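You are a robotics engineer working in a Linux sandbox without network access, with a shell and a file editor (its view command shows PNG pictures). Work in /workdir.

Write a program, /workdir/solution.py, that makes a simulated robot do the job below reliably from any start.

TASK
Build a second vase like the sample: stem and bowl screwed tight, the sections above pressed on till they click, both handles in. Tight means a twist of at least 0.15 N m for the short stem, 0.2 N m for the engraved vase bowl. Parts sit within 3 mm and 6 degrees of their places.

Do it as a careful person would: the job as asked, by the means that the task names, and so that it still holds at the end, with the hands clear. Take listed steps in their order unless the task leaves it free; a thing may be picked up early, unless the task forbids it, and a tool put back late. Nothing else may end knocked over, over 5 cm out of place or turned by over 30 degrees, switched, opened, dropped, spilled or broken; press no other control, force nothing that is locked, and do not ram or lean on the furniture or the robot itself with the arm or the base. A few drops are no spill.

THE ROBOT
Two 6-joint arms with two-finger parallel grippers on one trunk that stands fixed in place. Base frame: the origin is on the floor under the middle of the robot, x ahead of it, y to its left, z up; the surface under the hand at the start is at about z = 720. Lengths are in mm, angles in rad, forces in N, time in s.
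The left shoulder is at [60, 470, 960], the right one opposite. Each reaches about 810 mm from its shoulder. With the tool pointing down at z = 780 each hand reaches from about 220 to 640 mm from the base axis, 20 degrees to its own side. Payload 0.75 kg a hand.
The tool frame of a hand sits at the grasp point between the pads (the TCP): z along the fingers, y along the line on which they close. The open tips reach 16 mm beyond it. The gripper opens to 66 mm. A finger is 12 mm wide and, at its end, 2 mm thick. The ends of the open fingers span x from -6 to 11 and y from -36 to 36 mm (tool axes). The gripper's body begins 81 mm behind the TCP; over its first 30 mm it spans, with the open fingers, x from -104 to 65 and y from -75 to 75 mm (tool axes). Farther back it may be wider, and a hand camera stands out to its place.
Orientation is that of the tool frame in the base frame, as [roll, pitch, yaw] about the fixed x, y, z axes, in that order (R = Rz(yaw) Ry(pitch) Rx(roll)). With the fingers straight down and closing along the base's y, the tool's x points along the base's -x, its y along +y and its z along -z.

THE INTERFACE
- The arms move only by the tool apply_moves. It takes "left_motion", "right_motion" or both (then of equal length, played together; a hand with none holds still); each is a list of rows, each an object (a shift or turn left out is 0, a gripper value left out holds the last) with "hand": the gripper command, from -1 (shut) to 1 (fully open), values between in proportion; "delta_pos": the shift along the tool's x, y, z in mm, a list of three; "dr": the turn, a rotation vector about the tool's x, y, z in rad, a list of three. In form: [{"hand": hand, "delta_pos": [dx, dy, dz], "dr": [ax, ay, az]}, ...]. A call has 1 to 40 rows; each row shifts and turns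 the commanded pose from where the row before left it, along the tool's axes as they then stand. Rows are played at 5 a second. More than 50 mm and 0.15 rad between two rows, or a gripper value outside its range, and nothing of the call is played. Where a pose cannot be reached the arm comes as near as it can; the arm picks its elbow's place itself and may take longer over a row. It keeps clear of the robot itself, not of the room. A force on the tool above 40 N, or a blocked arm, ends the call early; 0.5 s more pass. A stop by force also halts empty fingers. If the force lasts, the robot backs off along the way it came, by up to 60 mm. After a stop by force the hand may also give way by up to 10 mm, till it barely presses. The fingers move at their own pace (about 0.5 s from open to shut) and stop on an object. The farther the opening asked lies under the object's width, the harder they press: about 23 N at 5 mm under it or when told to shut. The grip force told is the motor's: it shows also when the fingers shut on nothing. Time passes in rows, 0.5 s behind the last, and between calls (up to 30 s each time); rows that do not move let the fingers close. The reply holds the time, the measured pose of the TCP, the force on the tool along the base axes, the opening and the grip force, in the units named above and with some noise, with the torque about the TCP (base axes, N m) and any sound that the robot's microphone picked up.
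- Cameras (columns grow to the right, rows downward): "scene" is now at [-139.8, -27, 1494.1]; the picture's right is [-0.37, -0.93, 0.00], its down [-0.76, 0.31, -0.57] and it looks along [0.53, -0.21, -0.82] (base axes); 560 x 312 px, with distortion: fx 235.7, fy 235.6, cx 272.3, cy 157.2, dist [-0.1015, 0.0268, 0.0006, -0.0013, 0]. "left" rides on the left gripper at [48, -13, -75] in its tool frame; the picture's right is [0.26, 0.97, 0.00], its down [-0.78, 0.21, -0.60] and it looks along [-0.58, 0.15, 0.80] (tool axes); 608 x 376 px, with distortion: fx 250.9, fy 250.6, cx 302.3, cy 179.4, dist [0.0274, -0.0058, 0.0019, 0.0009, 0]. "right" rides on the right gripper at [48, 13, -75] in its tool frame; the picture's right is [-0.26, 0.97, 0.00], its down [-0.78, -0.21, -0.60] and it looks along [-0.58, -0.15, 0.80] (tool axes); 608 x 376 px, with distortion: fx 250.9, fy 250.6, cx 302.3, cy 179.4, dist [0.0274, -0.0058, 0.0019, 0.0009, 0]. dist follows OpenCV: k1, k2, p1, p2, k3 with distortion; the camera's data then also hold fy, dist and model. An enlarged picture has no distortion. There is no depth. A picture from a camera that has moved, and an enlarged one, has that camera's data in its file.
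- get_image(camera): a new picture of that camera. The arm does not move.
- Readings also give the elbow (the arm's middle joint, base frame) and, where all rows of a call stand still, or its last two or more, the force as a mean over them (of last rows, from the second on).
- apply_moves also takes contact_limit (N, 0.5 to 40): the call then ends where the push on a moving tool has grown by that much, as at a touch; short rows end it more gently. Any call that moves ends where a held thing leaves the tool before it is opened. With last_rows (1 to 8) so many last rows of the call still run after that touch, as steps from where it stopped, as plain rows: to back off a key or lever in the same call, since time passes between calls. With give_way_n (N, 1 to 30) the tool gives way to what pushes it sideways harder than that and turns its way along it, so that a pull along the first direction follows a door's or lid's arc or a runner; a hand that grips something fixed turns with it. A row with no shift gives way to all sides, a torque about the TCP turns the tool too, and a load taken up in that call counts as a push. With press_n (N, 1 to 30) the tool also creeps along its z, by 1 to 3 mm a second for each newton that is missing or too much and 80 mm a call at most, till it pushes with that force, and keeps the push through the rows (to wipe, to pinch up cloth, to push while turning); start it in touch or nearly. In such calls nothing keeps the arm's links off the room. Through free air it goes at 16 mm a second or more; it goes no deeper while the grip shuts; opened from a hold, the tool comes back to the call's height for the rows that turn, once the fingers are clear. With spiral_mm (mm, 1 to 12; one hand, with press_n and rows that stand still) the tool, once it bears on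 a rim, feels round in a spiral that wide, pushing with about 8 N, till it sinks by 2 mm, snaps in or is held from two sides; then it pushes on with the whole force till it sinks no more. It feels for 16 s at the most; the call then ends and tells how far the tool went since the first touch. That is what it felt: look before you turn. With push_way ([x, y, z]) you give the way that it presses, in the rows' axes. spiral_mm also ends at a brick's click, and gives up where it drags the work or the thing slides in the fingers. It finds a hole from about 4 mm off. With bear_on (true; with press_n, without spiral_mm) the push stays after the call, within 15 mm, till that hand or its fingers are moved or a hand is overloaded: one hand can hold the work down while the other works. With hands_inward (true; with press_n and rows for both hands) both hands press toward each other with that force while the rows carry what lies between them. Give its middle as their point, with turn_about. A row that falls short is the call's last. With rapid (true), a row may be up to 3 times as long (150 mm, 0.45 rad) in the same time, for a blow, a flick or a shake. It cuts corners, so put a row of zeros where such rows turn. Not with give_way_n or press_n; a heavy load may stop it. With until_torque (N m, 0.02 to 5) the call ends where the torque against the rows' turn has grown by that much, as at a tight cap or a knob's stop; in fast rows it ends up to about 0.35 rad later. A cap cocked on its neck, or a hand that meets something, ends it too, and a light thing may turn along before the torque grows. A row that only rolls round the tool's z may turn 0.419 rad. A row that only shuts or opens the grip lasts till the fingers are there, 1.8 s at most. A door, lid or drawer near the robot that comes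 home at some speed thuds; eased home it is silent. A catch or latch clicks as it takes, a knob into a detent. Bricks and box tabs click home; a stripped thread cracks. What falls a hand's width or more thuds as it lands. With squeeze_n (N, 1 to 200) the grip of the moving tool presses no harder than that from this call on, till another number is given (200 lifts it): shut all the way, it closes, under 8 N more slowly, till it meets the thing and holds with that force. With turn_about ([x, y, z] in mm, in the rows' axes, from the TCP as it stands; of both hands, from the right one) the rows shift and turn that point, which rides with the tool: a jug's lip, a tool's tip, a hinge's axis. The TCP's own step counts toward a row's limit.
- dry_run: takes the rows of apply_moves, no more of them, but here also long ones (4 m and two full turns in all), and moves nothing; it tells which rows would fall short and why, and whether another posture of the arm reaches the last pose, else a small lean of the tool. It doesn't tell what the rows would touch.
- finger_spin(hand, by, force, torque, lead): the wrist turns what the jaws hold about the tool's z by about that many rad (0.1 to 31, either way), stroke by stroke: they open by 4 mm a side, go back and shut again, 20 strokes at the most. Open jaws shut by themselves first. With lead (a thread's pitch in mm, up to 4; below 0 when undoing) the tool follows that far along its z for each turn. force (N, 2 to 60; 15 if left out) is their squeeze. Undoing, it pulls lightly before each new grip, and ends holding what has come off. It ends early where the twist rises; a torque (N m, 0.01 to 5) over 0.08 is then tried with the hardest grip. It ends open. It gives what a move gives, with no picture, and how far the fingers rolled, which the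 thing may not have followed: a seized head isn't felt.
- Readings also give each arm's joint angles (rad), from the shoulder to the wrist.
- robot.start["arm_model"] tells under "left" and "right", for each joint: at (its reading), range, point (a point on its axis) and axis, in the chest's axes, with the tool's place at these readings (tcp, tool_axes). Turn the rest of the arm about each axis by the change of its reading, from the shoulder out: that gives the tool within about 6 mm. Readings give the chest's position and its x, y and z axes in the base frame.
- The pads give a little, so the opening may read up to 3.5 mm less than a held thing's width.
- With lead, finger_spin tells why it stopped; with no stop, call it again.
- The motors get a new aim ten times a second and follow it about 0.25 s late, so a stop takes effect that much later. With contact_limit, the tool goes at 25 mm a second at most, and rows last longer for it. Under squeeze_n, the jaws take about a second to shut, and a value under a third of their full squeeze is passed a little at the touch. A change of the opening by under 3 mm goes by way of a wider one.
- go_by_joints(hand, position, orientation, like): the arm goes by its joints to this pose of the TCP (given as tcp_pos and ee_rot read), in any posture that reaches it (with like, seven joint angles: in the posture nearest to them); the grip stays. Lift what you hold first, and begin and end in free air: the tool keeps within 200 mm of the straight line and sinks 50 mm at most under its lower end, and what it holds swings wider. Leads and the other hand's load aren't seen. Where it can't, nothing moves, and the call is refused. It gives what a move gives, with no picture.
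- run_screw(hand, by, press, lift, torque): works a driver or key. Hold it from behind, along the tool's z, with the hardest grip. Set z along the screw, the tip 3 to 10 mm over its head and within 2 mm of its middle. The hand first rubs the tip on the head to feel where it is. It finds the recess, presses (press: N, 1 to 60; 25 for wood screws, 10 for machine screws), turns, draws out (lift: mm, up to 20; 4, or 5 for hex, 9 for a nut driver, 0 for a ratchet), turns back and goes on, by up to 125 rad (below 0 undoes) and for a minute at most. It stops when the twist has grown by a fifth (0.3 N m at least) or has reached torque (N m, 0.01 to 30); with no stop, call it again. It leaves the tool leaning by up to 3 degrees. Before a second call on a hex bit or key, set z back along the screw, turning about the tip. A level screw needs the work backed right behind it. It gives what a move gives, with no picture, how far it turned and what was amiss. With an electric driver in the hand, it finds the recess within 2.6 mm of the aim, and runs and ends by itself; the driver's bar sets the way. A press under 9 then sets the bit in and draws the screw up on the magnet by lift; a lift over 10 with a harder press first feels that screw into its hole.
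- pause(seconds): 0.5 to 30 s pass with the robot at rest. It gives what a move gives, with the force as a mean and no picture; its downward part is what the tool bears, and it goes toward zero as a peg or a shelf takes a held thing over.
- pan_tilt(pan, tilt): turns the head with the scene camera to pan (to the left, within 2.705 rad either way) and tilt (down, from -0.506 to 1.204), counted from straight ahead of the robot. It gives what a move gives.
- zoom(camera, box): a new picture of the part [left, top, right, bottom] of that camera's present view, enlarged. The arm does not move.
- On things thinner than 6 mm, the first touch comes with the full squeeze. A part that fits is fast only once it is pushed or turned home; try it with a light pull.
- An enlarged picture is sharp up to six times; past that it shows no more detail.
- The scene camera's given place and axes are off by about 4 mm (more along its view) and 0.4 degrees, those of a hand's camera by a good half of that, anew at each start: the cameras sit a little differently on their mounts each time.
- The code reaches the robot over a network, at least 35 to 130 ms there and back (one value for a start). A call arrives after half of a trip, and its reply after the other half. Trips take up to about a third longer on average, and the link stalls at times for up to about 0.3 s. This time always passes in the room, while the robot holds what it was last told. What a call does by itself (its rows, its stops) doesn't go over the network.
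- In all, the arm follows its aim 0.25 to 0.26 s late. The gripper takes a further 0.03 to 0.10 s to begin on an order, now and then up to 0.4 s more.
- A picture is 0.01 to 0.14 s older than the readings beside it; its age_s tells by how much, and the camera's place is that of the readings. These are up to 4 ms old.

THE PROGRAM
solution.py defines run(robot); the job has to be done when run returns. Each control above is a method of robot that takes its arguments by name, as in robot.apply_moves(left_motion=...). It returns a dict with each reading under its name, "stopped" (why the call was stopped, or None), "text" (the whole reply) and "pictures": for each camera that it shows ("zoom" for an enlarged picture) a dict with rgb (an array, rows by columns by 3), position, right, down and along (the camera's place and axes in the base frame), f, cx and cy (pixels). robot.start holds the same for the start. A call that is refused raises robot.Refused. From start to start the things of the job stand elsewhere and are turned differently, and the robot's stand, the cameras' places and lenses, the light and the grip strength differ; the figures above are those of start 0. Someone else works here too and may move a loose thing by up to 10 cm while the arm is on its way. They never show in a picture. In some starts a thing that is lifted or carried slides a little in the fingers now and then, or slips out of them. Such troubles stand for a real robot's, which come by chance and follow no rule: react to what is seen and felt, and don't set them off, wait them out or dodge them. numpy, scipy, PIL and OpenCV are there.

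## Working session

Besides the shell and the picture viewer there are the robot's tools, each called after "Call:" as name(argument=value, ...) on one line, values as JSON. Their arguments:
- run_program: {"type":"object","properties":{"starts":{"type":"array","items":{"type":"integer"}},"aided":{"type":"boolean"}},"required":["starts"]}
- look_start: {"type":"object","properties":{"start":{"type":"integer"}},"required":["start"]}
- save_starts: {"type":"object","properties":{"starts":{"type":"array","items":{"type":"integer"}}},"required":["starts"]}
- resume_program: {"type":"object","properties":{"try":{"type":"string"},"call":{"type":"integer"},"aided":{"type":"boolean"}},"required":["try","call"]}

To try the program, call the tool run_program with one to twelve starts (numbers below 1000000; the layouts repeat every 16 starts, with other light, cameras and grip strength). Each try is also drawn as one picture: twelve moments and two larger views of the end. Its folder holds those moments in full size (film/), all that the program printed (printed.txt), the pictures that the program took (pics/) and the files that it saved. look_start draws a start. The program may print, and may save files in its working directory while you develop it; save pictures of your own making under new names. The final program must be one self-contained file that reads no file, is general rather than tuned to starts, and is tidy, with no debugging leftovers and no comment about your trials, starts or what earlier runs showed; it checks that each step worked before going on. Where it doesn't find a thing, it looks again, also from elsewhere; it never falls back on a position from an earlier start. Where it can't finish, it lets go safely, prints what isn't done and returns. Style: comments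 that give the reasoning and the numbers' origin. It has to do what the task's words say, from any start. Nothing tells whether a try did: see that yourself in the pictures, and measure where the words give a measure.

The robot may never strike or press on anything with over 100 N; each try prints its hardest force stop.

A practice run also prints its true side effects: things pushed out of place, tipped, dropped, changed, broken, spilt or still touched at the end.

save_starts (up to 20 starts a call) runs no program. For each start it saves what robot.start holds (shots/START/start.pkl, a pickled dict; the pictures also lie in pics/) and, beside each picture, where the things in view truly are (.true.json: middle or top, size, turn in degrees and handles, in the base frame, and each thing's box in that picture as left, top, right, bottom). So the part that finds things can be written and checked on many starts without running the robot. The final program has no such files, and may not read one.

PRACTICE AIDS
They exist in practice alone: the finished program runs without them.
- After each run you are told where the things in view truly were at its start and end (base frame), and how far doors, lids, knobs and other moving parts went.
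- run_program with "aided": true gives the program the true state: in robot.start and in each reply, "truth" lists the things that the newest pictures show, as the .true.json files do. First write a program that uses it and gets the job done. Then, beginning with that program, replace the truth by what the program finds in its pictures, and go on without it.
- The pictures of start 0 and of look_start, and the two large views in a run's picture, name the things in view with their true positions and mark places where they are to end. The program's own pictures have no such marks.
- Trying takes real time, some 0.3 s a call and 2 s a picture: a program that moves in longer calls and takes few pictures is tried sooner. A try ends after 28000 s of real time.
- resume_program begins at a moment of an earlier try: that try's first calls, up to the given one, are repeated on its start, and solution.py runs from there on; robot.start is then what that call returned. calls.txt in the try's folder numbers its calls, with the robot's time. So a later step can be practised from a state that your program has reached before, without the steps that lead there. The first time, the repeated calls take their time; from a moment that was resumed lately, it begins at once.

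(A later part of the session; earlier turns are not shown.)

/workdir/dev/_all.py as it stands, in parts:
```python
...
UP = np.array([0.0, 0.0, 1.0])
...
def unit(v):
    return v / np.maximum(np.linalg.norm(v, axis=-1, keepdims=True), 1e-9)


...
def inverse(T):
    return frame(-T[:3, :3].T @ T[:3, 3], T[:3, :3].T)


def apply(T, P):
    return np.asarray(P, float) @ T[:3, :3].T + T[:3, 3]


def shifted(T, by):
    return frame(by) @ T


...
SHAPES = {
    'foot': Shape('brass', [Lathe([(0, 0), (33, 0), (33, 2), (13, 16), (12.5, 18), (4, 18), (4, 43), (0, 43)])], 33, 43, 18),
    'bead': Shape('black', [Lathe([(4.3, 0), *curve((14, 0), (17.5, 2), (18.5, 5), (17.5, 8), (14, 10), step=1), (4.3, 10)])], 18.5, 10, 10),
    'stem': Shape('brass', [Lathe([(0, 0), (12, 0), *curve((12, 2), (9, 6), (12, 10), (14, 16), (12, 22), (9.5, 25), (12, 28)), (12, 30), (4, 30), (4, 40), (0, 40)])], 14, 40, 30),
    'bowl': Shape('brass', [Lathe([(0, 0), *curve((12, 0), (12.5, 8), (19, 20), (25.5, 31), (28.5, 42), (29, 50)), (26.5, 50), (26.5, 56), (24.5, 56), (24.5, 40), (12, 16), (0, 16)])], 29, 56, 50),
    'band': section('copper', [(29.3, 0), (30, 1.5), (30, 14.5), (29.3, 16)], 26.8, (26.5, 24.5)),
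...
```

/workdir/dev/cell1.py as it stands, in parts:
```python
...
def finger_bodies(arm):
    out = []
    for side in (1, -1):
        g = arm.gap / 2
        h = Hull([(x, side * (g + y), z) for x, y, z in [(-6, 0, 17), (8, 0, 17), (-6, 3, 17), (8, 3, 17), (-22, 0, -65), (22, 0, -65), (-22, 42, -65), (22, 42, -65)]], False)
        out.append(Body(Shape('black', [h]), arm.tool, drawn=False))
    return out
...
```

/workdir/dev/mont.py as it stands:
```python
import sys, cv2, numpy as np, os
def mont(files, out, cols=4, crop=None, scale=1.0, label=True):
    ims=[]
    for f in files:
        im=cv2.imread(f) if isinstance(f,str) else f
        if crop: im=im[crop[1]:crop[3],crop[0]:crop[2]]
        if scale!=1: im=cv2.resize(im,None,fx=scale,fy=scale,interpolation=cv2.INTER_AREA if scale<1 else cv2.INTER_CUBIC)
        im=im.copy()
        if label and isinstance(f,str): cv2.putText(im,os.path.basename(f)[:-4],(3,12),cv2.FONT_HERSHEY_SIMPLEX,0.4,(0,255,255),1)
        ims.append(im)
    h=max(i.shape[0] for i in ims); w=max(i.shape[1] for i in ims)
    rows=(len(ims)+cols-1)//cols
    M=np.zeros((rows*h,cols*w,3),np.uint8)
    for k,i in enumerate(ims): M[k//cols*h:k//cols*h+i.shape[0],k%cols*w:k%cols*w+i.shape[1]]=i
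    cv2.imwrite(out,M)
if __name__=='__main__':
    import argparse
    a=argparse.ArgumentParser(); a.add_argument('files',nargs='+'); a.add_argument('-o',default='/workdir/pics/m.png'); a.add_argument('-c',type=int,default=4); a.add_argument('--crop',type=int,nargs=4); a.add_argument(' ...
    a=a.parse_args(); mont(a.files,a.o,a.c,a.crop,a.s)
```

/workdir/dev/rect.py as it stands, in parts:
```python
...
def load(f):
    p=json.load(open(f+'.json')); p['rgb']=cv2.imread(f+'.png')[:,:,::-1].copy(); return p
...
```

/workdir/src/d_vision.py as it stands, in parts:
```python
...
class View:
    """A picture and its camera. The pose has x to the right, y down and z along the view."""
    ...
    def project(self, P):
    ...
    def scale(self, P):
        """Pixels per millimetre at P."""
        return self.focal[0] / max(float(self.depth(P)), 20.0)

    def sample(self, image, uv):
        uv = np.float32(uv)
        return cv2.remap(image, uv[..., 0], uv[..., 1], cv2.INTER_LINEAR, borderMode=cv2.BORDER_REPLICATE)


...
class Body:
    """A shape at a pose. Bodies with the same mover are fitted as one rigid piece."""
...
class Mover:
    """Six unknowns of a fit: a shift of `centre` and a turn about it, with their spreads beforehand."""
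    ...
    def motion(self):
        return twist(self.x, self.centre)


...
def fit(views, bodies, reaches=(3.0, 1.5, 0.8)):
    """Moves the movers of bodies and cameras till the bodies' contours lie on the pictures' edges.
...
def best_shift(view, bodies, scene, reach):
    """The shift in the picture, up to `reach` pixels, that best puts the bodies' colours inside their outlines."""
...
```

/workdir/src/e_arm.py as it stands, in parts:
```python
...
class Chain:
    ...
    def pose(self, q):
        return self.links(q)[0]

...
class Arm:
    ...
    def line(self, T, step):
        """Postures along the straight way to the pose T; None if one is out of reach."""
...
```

Call:
run_program(starts=[12], aided=true)

```text
start 12: the program ran to its end; ended at 675 s after 250 calls; force stops 0; side effects: none; picture: runs/013_start12/film.png
truly, at the start (base frame, mm): vase foot middle [374.0, 132.0, 741.0], turned 11.0 degrees; black foot bead middle [288.0, 150.0, 725.0], turned 17.0 degrees; scroll handle middle [358.0, -103.0, 773.0], turned -107.0 degrees; scroll handle middle [304.0, -86.0, 773.0], turned -107.0 degrees; short stem middle [445.0, 243.0, 740.0], turned 109.0 degrees; engraved vase bowl middle [510.0, 185.0, 748.0], turned 2.0 degrees; copper band middle [306.0, 284.0, 731.0], turned -141.0 degrees; lugged shoulder middle [460.0, 442.0, 745.0], turned -176.0 degrees; copper collar middle [536.0, 301.0, 730.0], turned -131.0 degrees; black neck middle [325.0, 466.0, 741.0], turned -164.0 degrees; round knop middle [436.0, 354.0, 734.0], turned 30.0 degrees; fluted mouth middle [309.0, 371.0, 743.0], turned -94.0 degrees; handle block middle [333.0, -88.0, 732.0], turned -17.0 degrees; sample vase middle [505.0, -115.0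, 864.0], turned -90.0 degrees; sample sign middle [425.0, -135.0, 733.0], turned -90.0 degrees; spanner middle [620.0, 300.0, 725.0], turned -85.0 degrees
truly, at the end (base frame, mm): vase foot middle [375.0, 130.0, 741.0], turned 10.0 degrees; black foot bead middle [289.0, 150.0, 725.0], turned 19.0 degrees; scroll handle middle [358.0, -103.0, 773.0], turned -107.0 degrees; scroll handle middle [304.0, -86.0, 773.0], turned -107.0 degrees; short stem middle [445.0, 244.0, 740.0], turned 110.0 degrees; engraved vase bowl middle [511.0, 184.0, 748.0], turned 1.0 degrees; copper band middle [308.0, 281.0, 731.0], turned -141.0 degrees; lugged shoulder middle [463.0, 441.0, 745.0], turned -175.0 degrees; copper collar middle [539.0, 301.0, 730.0], turned -131.0 degrees; black neck middle [325.0, 466.0, 741.0], turned -165.0 degrees; round knop middle [438.0, 353.0, 734.0], turned 28.0 degrees; fluted mouth middle [310.0, 371.0, 743.0], turned -94.0 degrees; handle block middle [333.0, -88.0, 732.0], turned -17.0 degrees; sample vase middle [505.0, -115.0, 864.0], turned -90.0 degrees; sample sign middle [425.0, -135.0, 733.0], turned -90.0 degrees; spanner middle [620.0, 300.0, 725.0], turned -85.0 degrees
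sight left 0.77 366 0.68 [ 2.5  0.2 -3.6] [-0.4  0.2 -0.7]
sight left 0.85 365 0.68 [-2.4  0.3  1.7] [-0.8  0.2  0. ]
sight left 0.86 426 0.64 [-1.  -1.5 -1.8] [ 0.2 -0.1  0. ]
sight left 0.82 309 0.73 [ 0.2 -2.7 -1.4] [ 0.6 -0.4  0.1]
sight left 0.78 368 0.68 [2.5 1.5 1.4] [-0.1  0.4 -0.2]
sight left 0.80 303 0.70 [-0.4  1.  -0.3] [-0.3 -0.1 -0.1]
cal left [-1.1 -0.  -0.9  1.2  1.3 -2.5] [-3.9 -2.7 -7. ] [-2.8  0.7  1.1]
sight right 0.61 217 0.65 [-6.6  4.2  2. ] [ 0.6 -1.1 -1.5]
sight right 0.71 427 0.72 [ 0.4 -3.2 -2.7] [ 0.6 -0.2 -0. ]
sight right 0.72 349 0.75 [ 1.9 -1.8 -1.3] [0.2 0.1 0.3]
sight right 0.67 360 0.76 [-0.4  1.4  1.4] [-0.2  0.  -0.2]
sight right 0.68 403 0.74 [ 0.9  0.2 -0.6] [0.1 0.  0.1]
cal right [ 0.5 -0.1  0.2 -1.  -1.1  2.1] [-0.8 -0.1 -0.7] [-0.5  1.2 -1.7]
cannot left None
cannot left None
cannot left None
cannot left None
cannot left None
cannot left None
locate bead (163, 0.8159509202453987) [ 1.4 -3.6 -0.9]
gripped bead gap 35.0 err [-0.8  1.   0.3] [ 1.8 -0.1  5.3]
locate stem (224, 0.8214285714285714) [-0.1  1.3  1.4]
gripped stem gap 26.6 err [-1.3  0.6 -0.2] [-2.   2.1  1.2]
locate bowl (450, 0.7822222222222223) [1.7 2.1 0.9]
gripped bowl gap 56.5 err [-0.4  0.7 -0.7] [-1.8 -0.7  5.1]
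locate band (615, 0.5691056910569106) [ 1.6 -2.1 -0.9]
gripped band gap 57.0 err [-0.6  0.7 -0.6] [1.1 1.8 4.5]
locate shoulder (387, 0.6692506459948321) [-1.4  2.  -1. ]
gripped shoulder gap 57.4 err [-0.7  0.2 -0.7] [-2.6  0.2  1.7]
locate collar (305, 0.6786885245901639) [-0.4  2.2 -0.3]
gripped collar gap 30.8 err [-1.6  0.3  0.2] [-2.9  1.3  0.7]
locate neck (253, 0.7430830039525692) [-0.9  1.2 -0.5]
gripped neck gap 22.9 err [-2.2  0.3 -0.1] [-1.4  0.1  0.6]
locate knop (227, 0.7577092511013216) [-0.3  0.8  1.4]
gripped knop gap 28.9 err [-1.7  0.2  0.3] [-3.3  2.5  2.3]
locate mouth (268, 0.2947761194029851) [-2.8 -0.3  5.3]
gripped mouth gap 51.9 err [-0.8  0.   0.4] [-0.2 -1.   2.1]
locate foot (274, 0.7664233576642335) [ 1.7 -1.4  1.8]
gripped foot gap 7.0 err [ 0.2 -0.3  0.3] [0.2 0.3 3.2]
```

```bash
cd /workdir; cat > dev/show.py <<'E'
import pickle,sys,cv2,numpy as np
sys.path.insert(0,'/workdir/dev')
from mont import mont
import glob,re
run=glob.glob('/workdir/runs/%s_*'%sys.argv[1])[0]
R=pickle.load(open(run+'/rec.pkl','rb'))
pat=sys.argv[2]; cols=int(sys.argv[3]) if len(sys.argv)>3 else 3; sc=float(sys.argv[4]) if len(sys.argv)>4 else 1
ims=[]
for i,r in enumerate(R):
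    if re.search(pat,'#%d %s'%(i,r['tag'])):
        im=r['pic']['rgb'][:,:,::-1]
        if r['camera']!='scene': im=im[::-1,::-1]
        im=cv2.resize(np.ascontiguousarray(im),None,fx=sc,fy=sc,interpolation=cv2.INTER_AREA); cv2.putText(im,'%d %s'%(i,r['tag']),(3,12),0,0.45,(0,255,255),1); ims.append(im)
print(len(ims)); mont(ims,'/workdir/pics/m.png',cols)
E
python3 dev/show.py 013 'show|finger|own' 4 0.8
```

```text
34
```

View /workdir/pics/m.png

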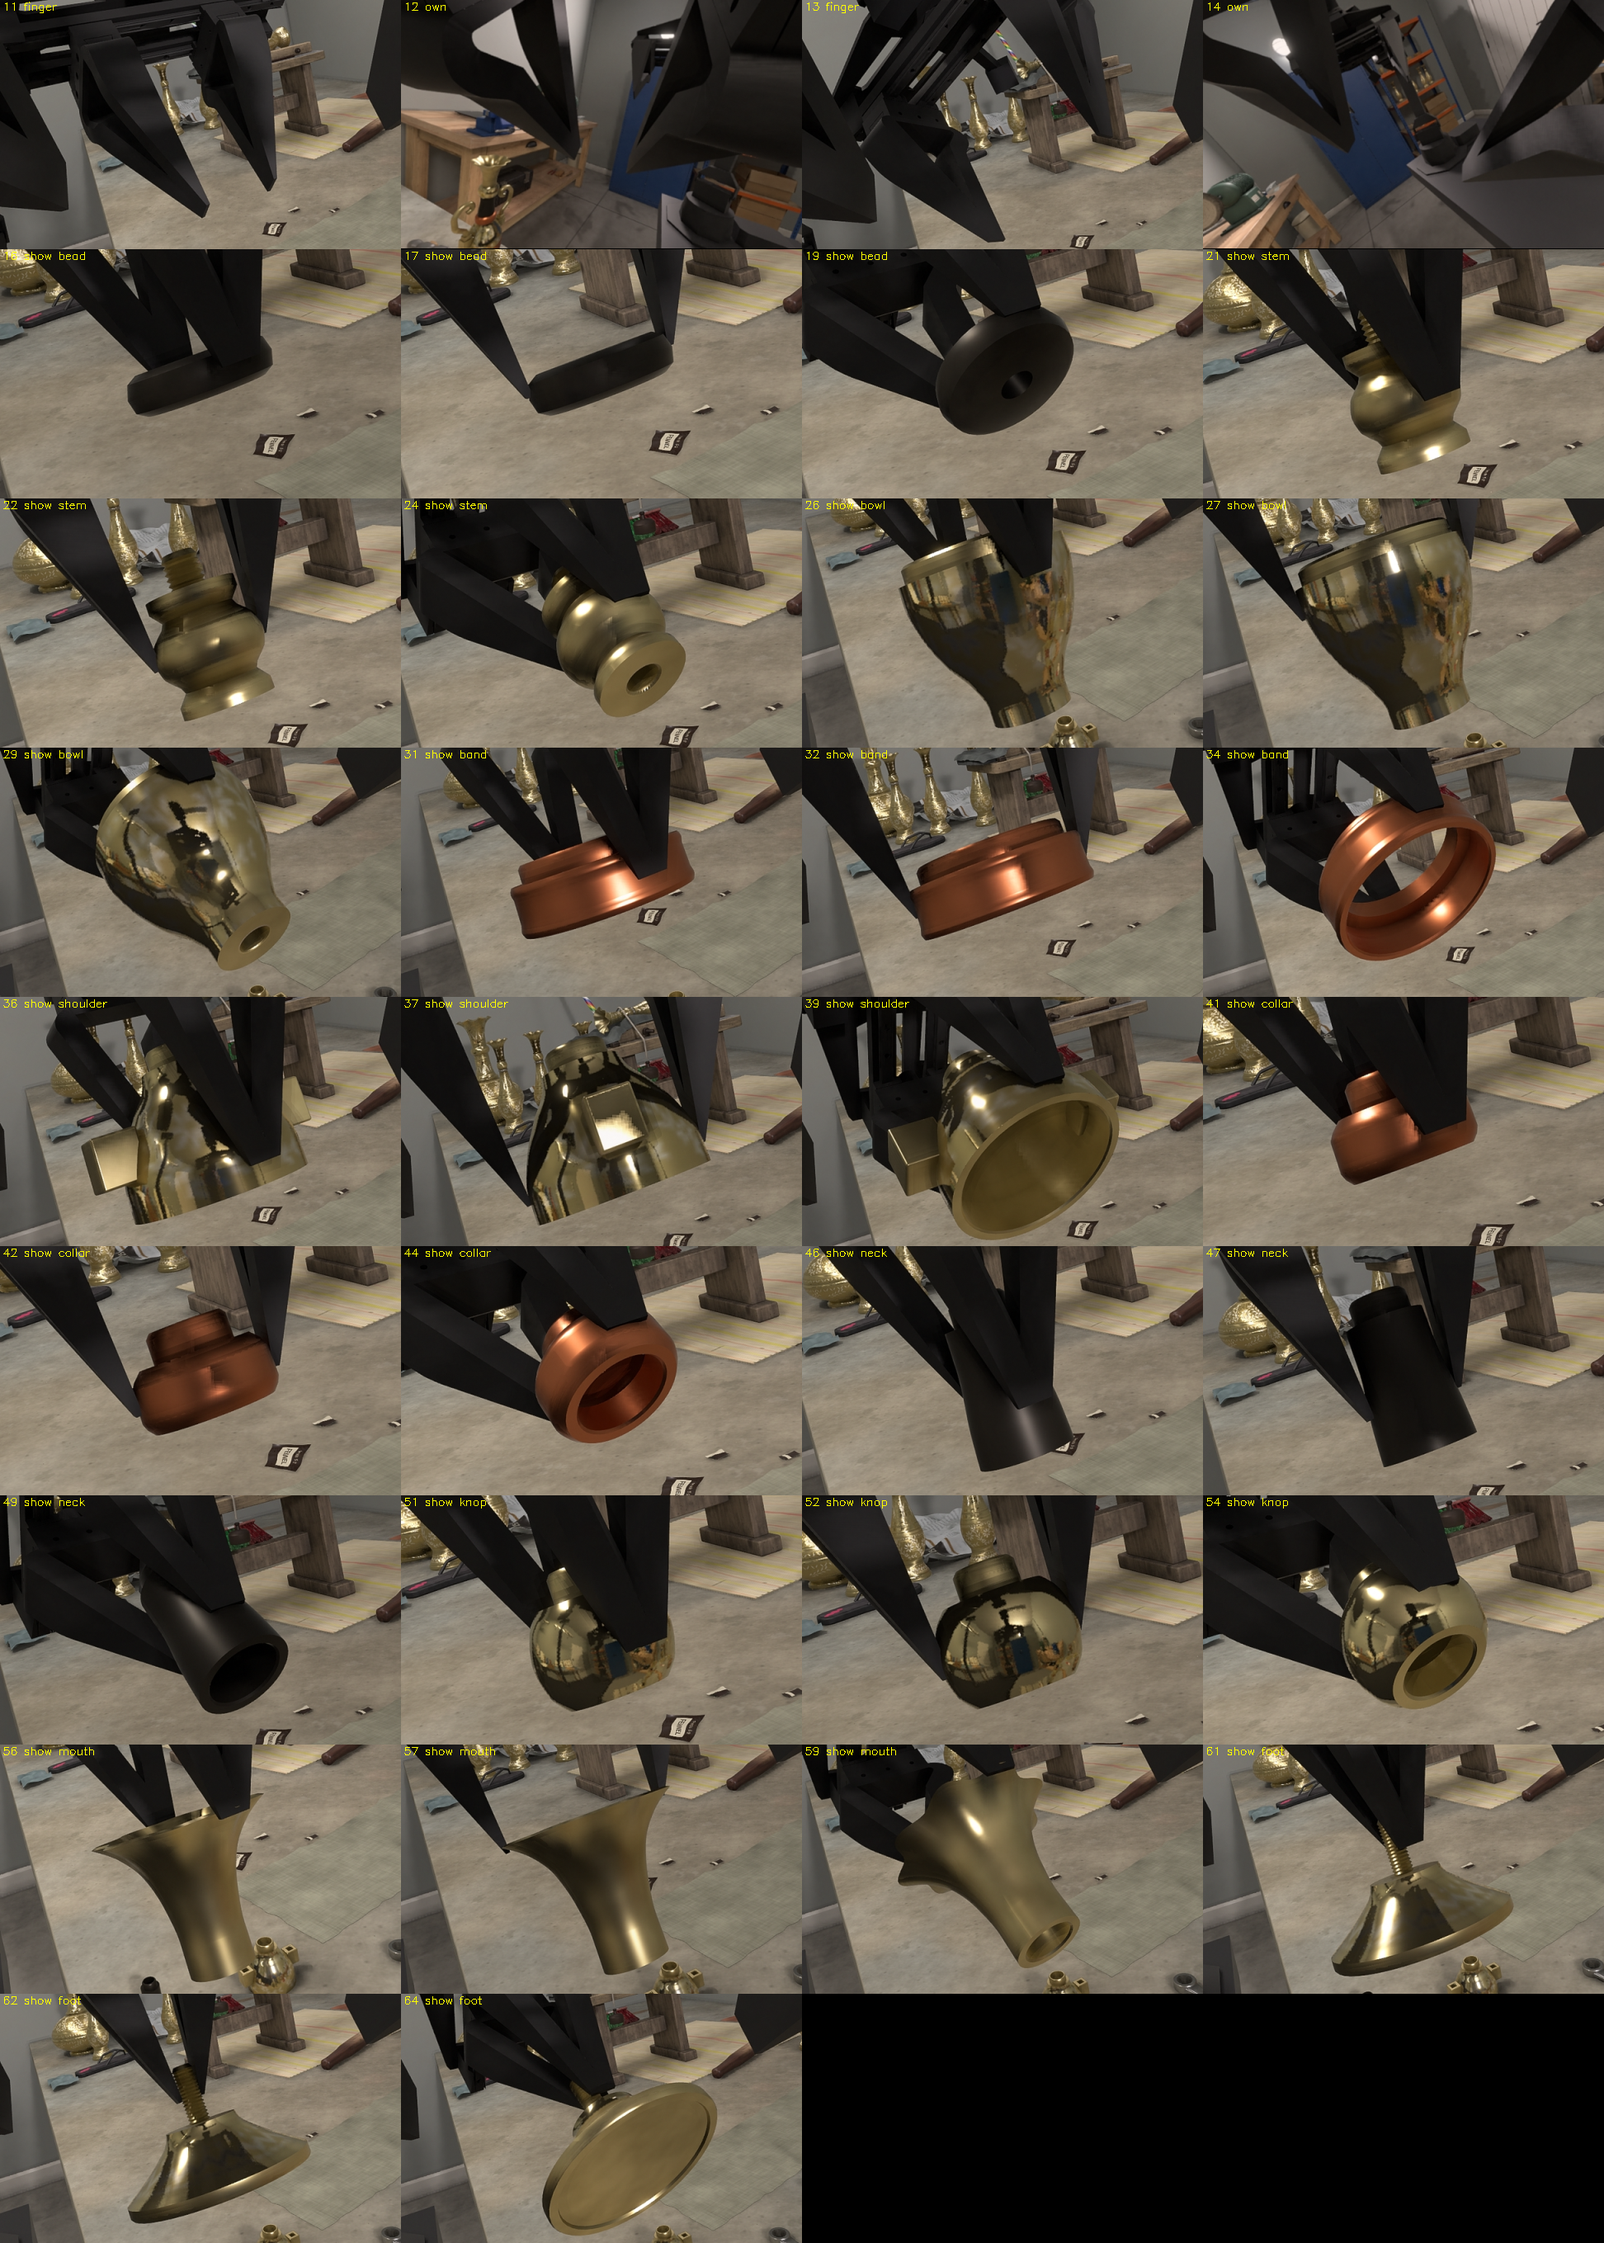

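```bash
cd /workdir; cat > dev/t9.py <<'E'
from lib import *
exec(open('/workdir/dev/cell1.py').read().split('class Cell1')[0])
R=pickle.load(open('/workdir/runs/013_start12/rec.pkl','rb'))
class A: pass
def fingers(r,h):
    a=A(); a.gap=r['gaps'][h]; a.tool=r['tools'][h]; return finger_bodies(a)
out=[]
for i in map(int,sys.argv[1:]):
    r=R[i]; name=r['tag'].split()[1]; sh=SHAPES[name]
    v=View(r['pic'],r['pose'],r['table']); T=r['tools']['left']@r['held']
    b=Body(sh,T); mid=apply(T,[0,0,sh.height/2])
    s,sc=best_shift(v,[b],[b],10*v.scale(mid)); T=shifted(T,v.pose[:3,:2]@s/v.scale(mid))
    m=Mover(apply(T,[0,0,sh.height/2]),(4,4,0.3),0.03,v.pose[:3,:3]); b=Body(sh,T,m)
    q=fit([(v,None)],[b],(3,2,1.5,1,1)); T=m.motion@T
    eye=apply(inverse(T),v.eye); side=unit(np.cross(UP,eye)); print(name,q,eye.round(1),(v.pose[:3,:2]@s/v.scale(mid)+m.x[:3])@r['tools']['left'][:3,:3])
    S=14; W=int(sh.radius+3); H=int(sh.height+3)
    X,Z=np.meshgrid((np.arange(2*W*S)/S-W),H-np.arange((H+3)*S)/S)
    im=v.sample(v.rgb,v.project(apply(T,X[...,None]*side+Z[...,None]*UP)))
    im=np.uint8(np.clip(255*(np.clip(im,0,255)/255)**0.6,0,255))[:,:,::-1].copy(); g=im.copy()
    for k in range(-W,W+1):
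        if k%2==0: cv2.line(g,((k+W)*S,0),((k+W)*S,im.shape[0]),(0,255,255) if k%10==0 else (255,255,255),1)
    for k in range(-3,H+1):
        if k%2==0: cv2.line(g,(0,(H-k)*S),(im.shape[1],(H-k)*S),(0,255,255) if k%10==0 else (255,255,255),1)
    im=cv2.addWeighted(im,0.75,g,0.25,0)
    for x,z in sh.solids[0].profile: cv2.circle(im,(int((x+W)*S),int((H-z)*S)),2,(0,0,255),-1)
    out.append(im)
mont(out,'/workdir/pics/m.png',2)
E
python3 dev/t9.py 62 17 22 27
```

```text
foot [(262, 0.5877862595419847)] [  85.  -182.4   33. ] [ 0.27 -0.23  1.47]
bead [(126, 0.7936507936507936)] [  38.9 -200.3    0.7] [ 0.16 -0.1  -0.65]
stem [(196, 0.7551020408163265)] [-167.9 -112.1   14.7] [-1.11  0.33  1.3 ]
bowl [(230, 0.8434782608695652)] [ 151.2 -132.6   35.2] [-0.48 -1.08  0.62]
```

View /workdir/pics/m.png

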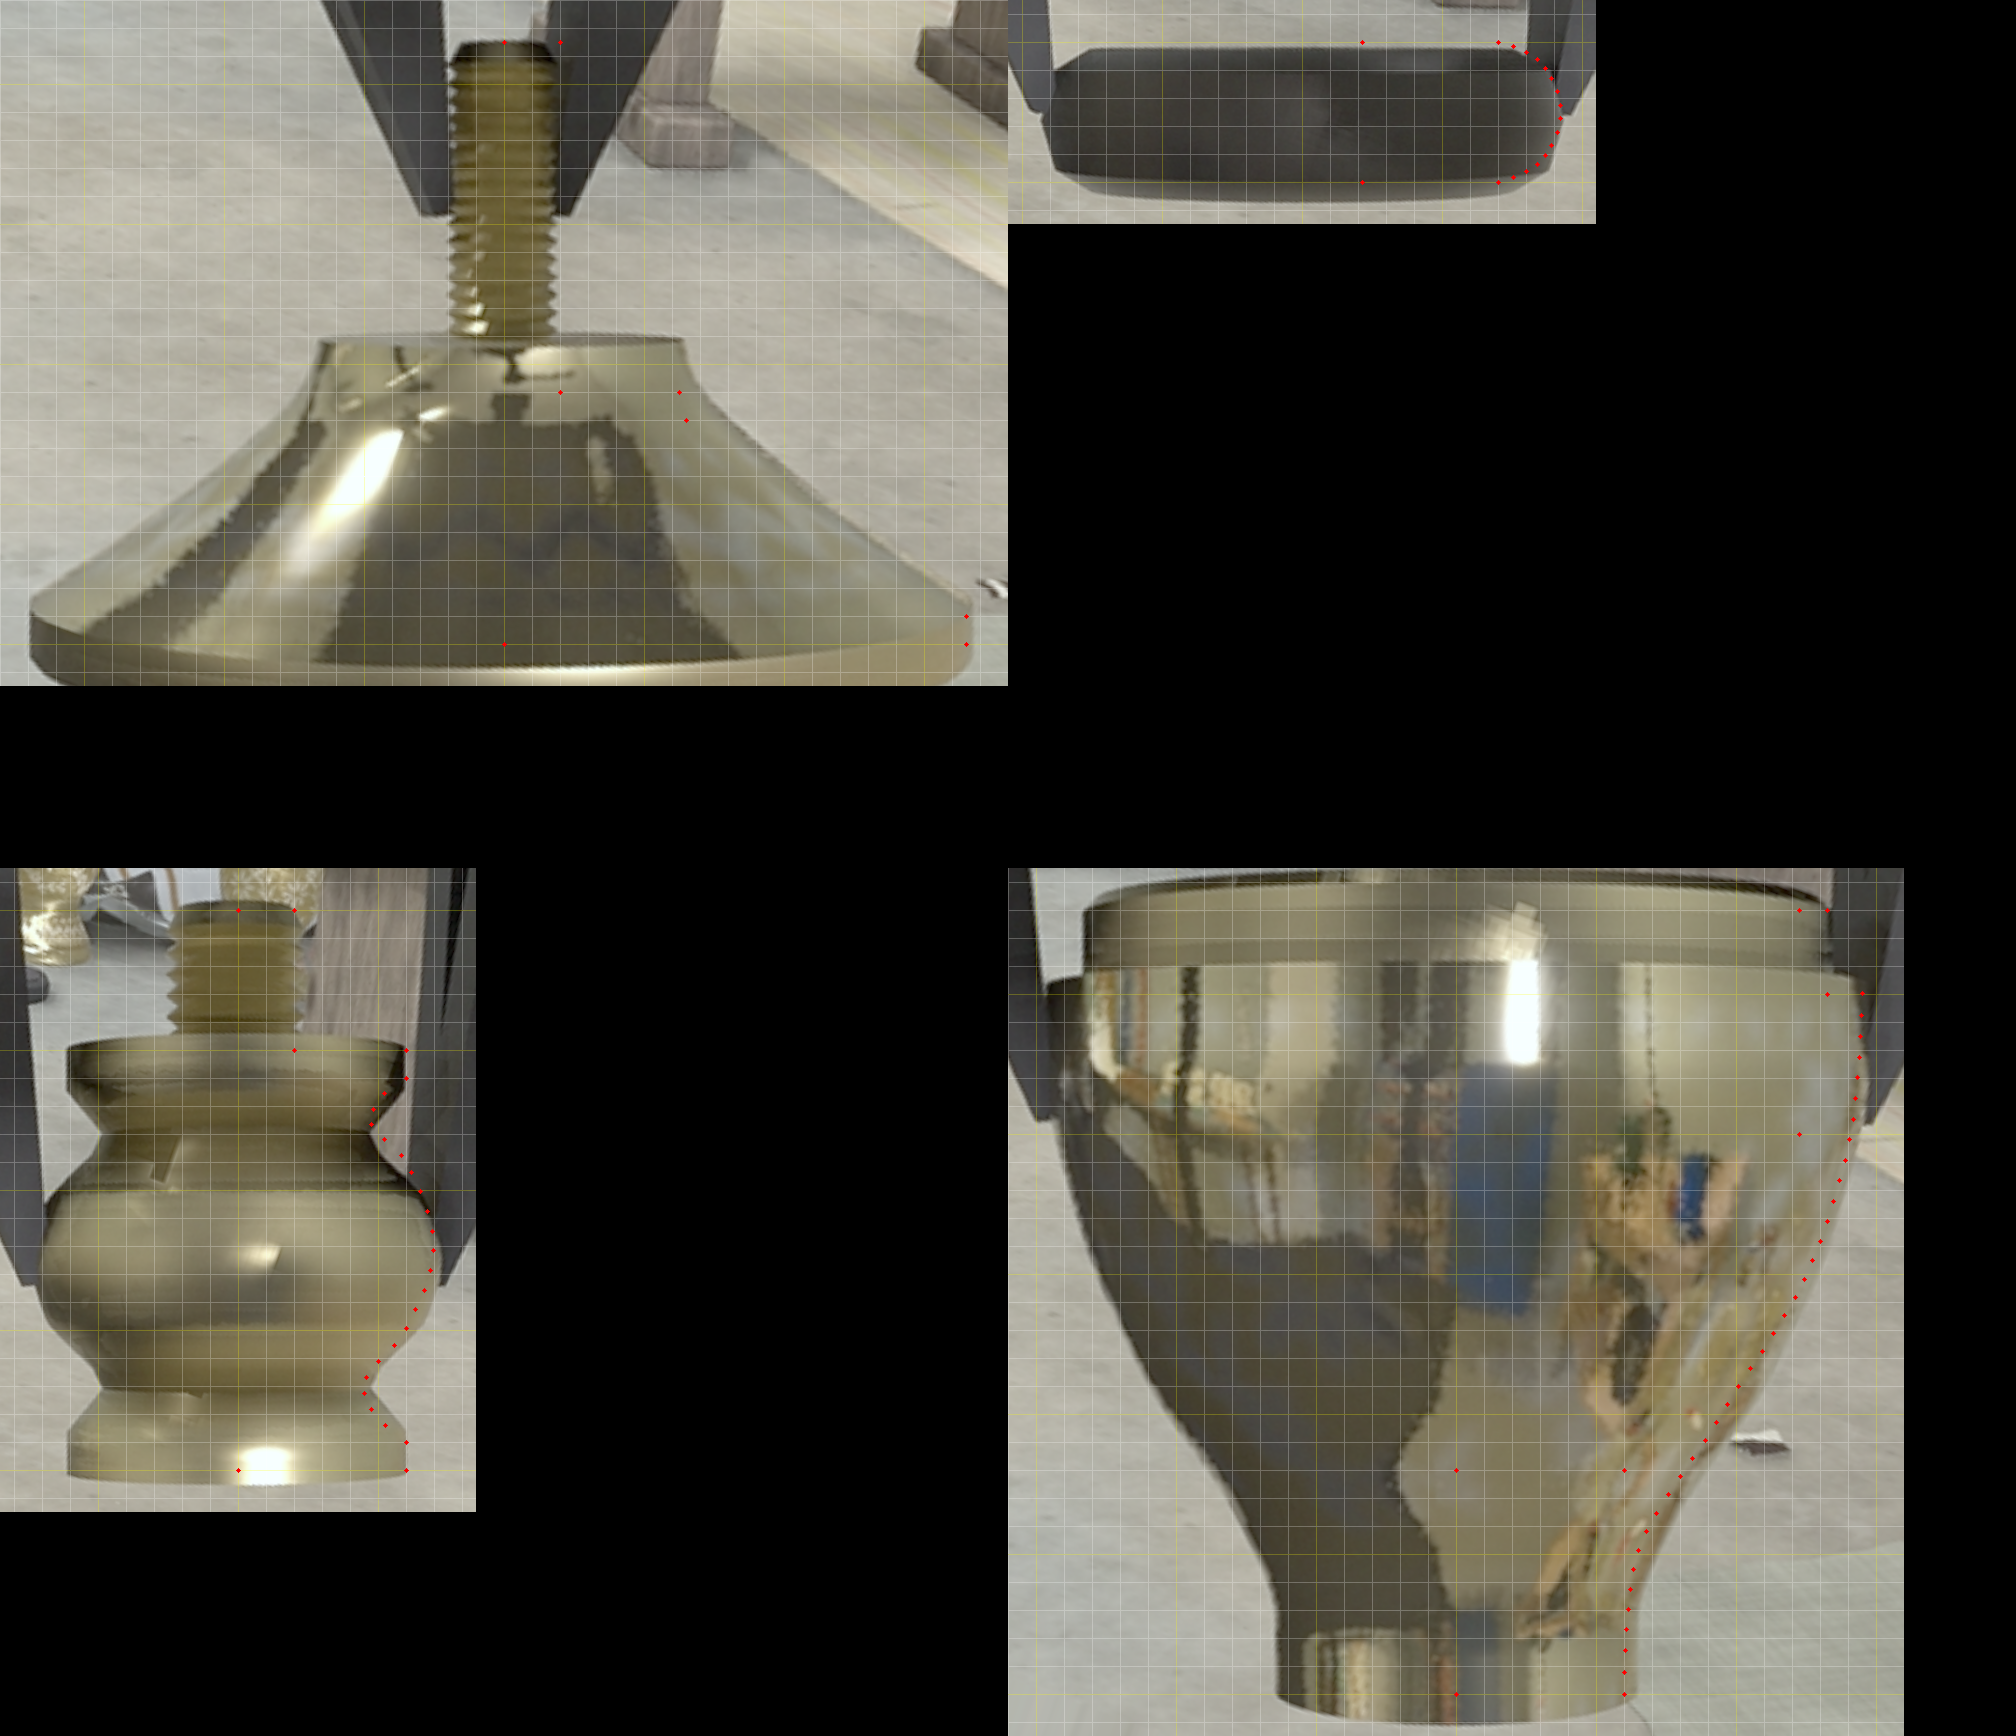

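```bash
cd /workdir; python3 dev/t9.py 32 37 42 47 52 57; python3 - <<'E'
import cv2
im=cv2.imread('/workdir/pics/m.png'); cv2.imwrite('/workdir/pics/m2.png',cv2.resize(im,None,fx=0.8,fy=0.8,interpolation=cv2.INTER_AREA))
E
python3 dev/show.py 013 'locate|held' 4 0.75
```

```text
band [(190, 0.9105263157894737)] [-25.  200.5   7.4] [ 0.24 -1.17  0.56]
shoulder [(236, 0.7372881355932204)] [-201.6   25.6    2.6] [ 0.5 -0.1 -1. ]
collar [(194, 0.8092783505154639)] [-54.3 198.9  -0.9] [-0.4   0.23 -0.11]
neck [(160, 0.78125)] [-186.5   82.8   13.5] [-0.52 -0.43 -0.1 ]
knop [(136, 0.7279411764705882)] [ 117.5 -166.7    8. ] [-0.1  -0.05  1.25]
mouth [(156, 0.717948717948718)] [ 85.7 183.4  27.2] [0.01 1.08 6.77]
20
```

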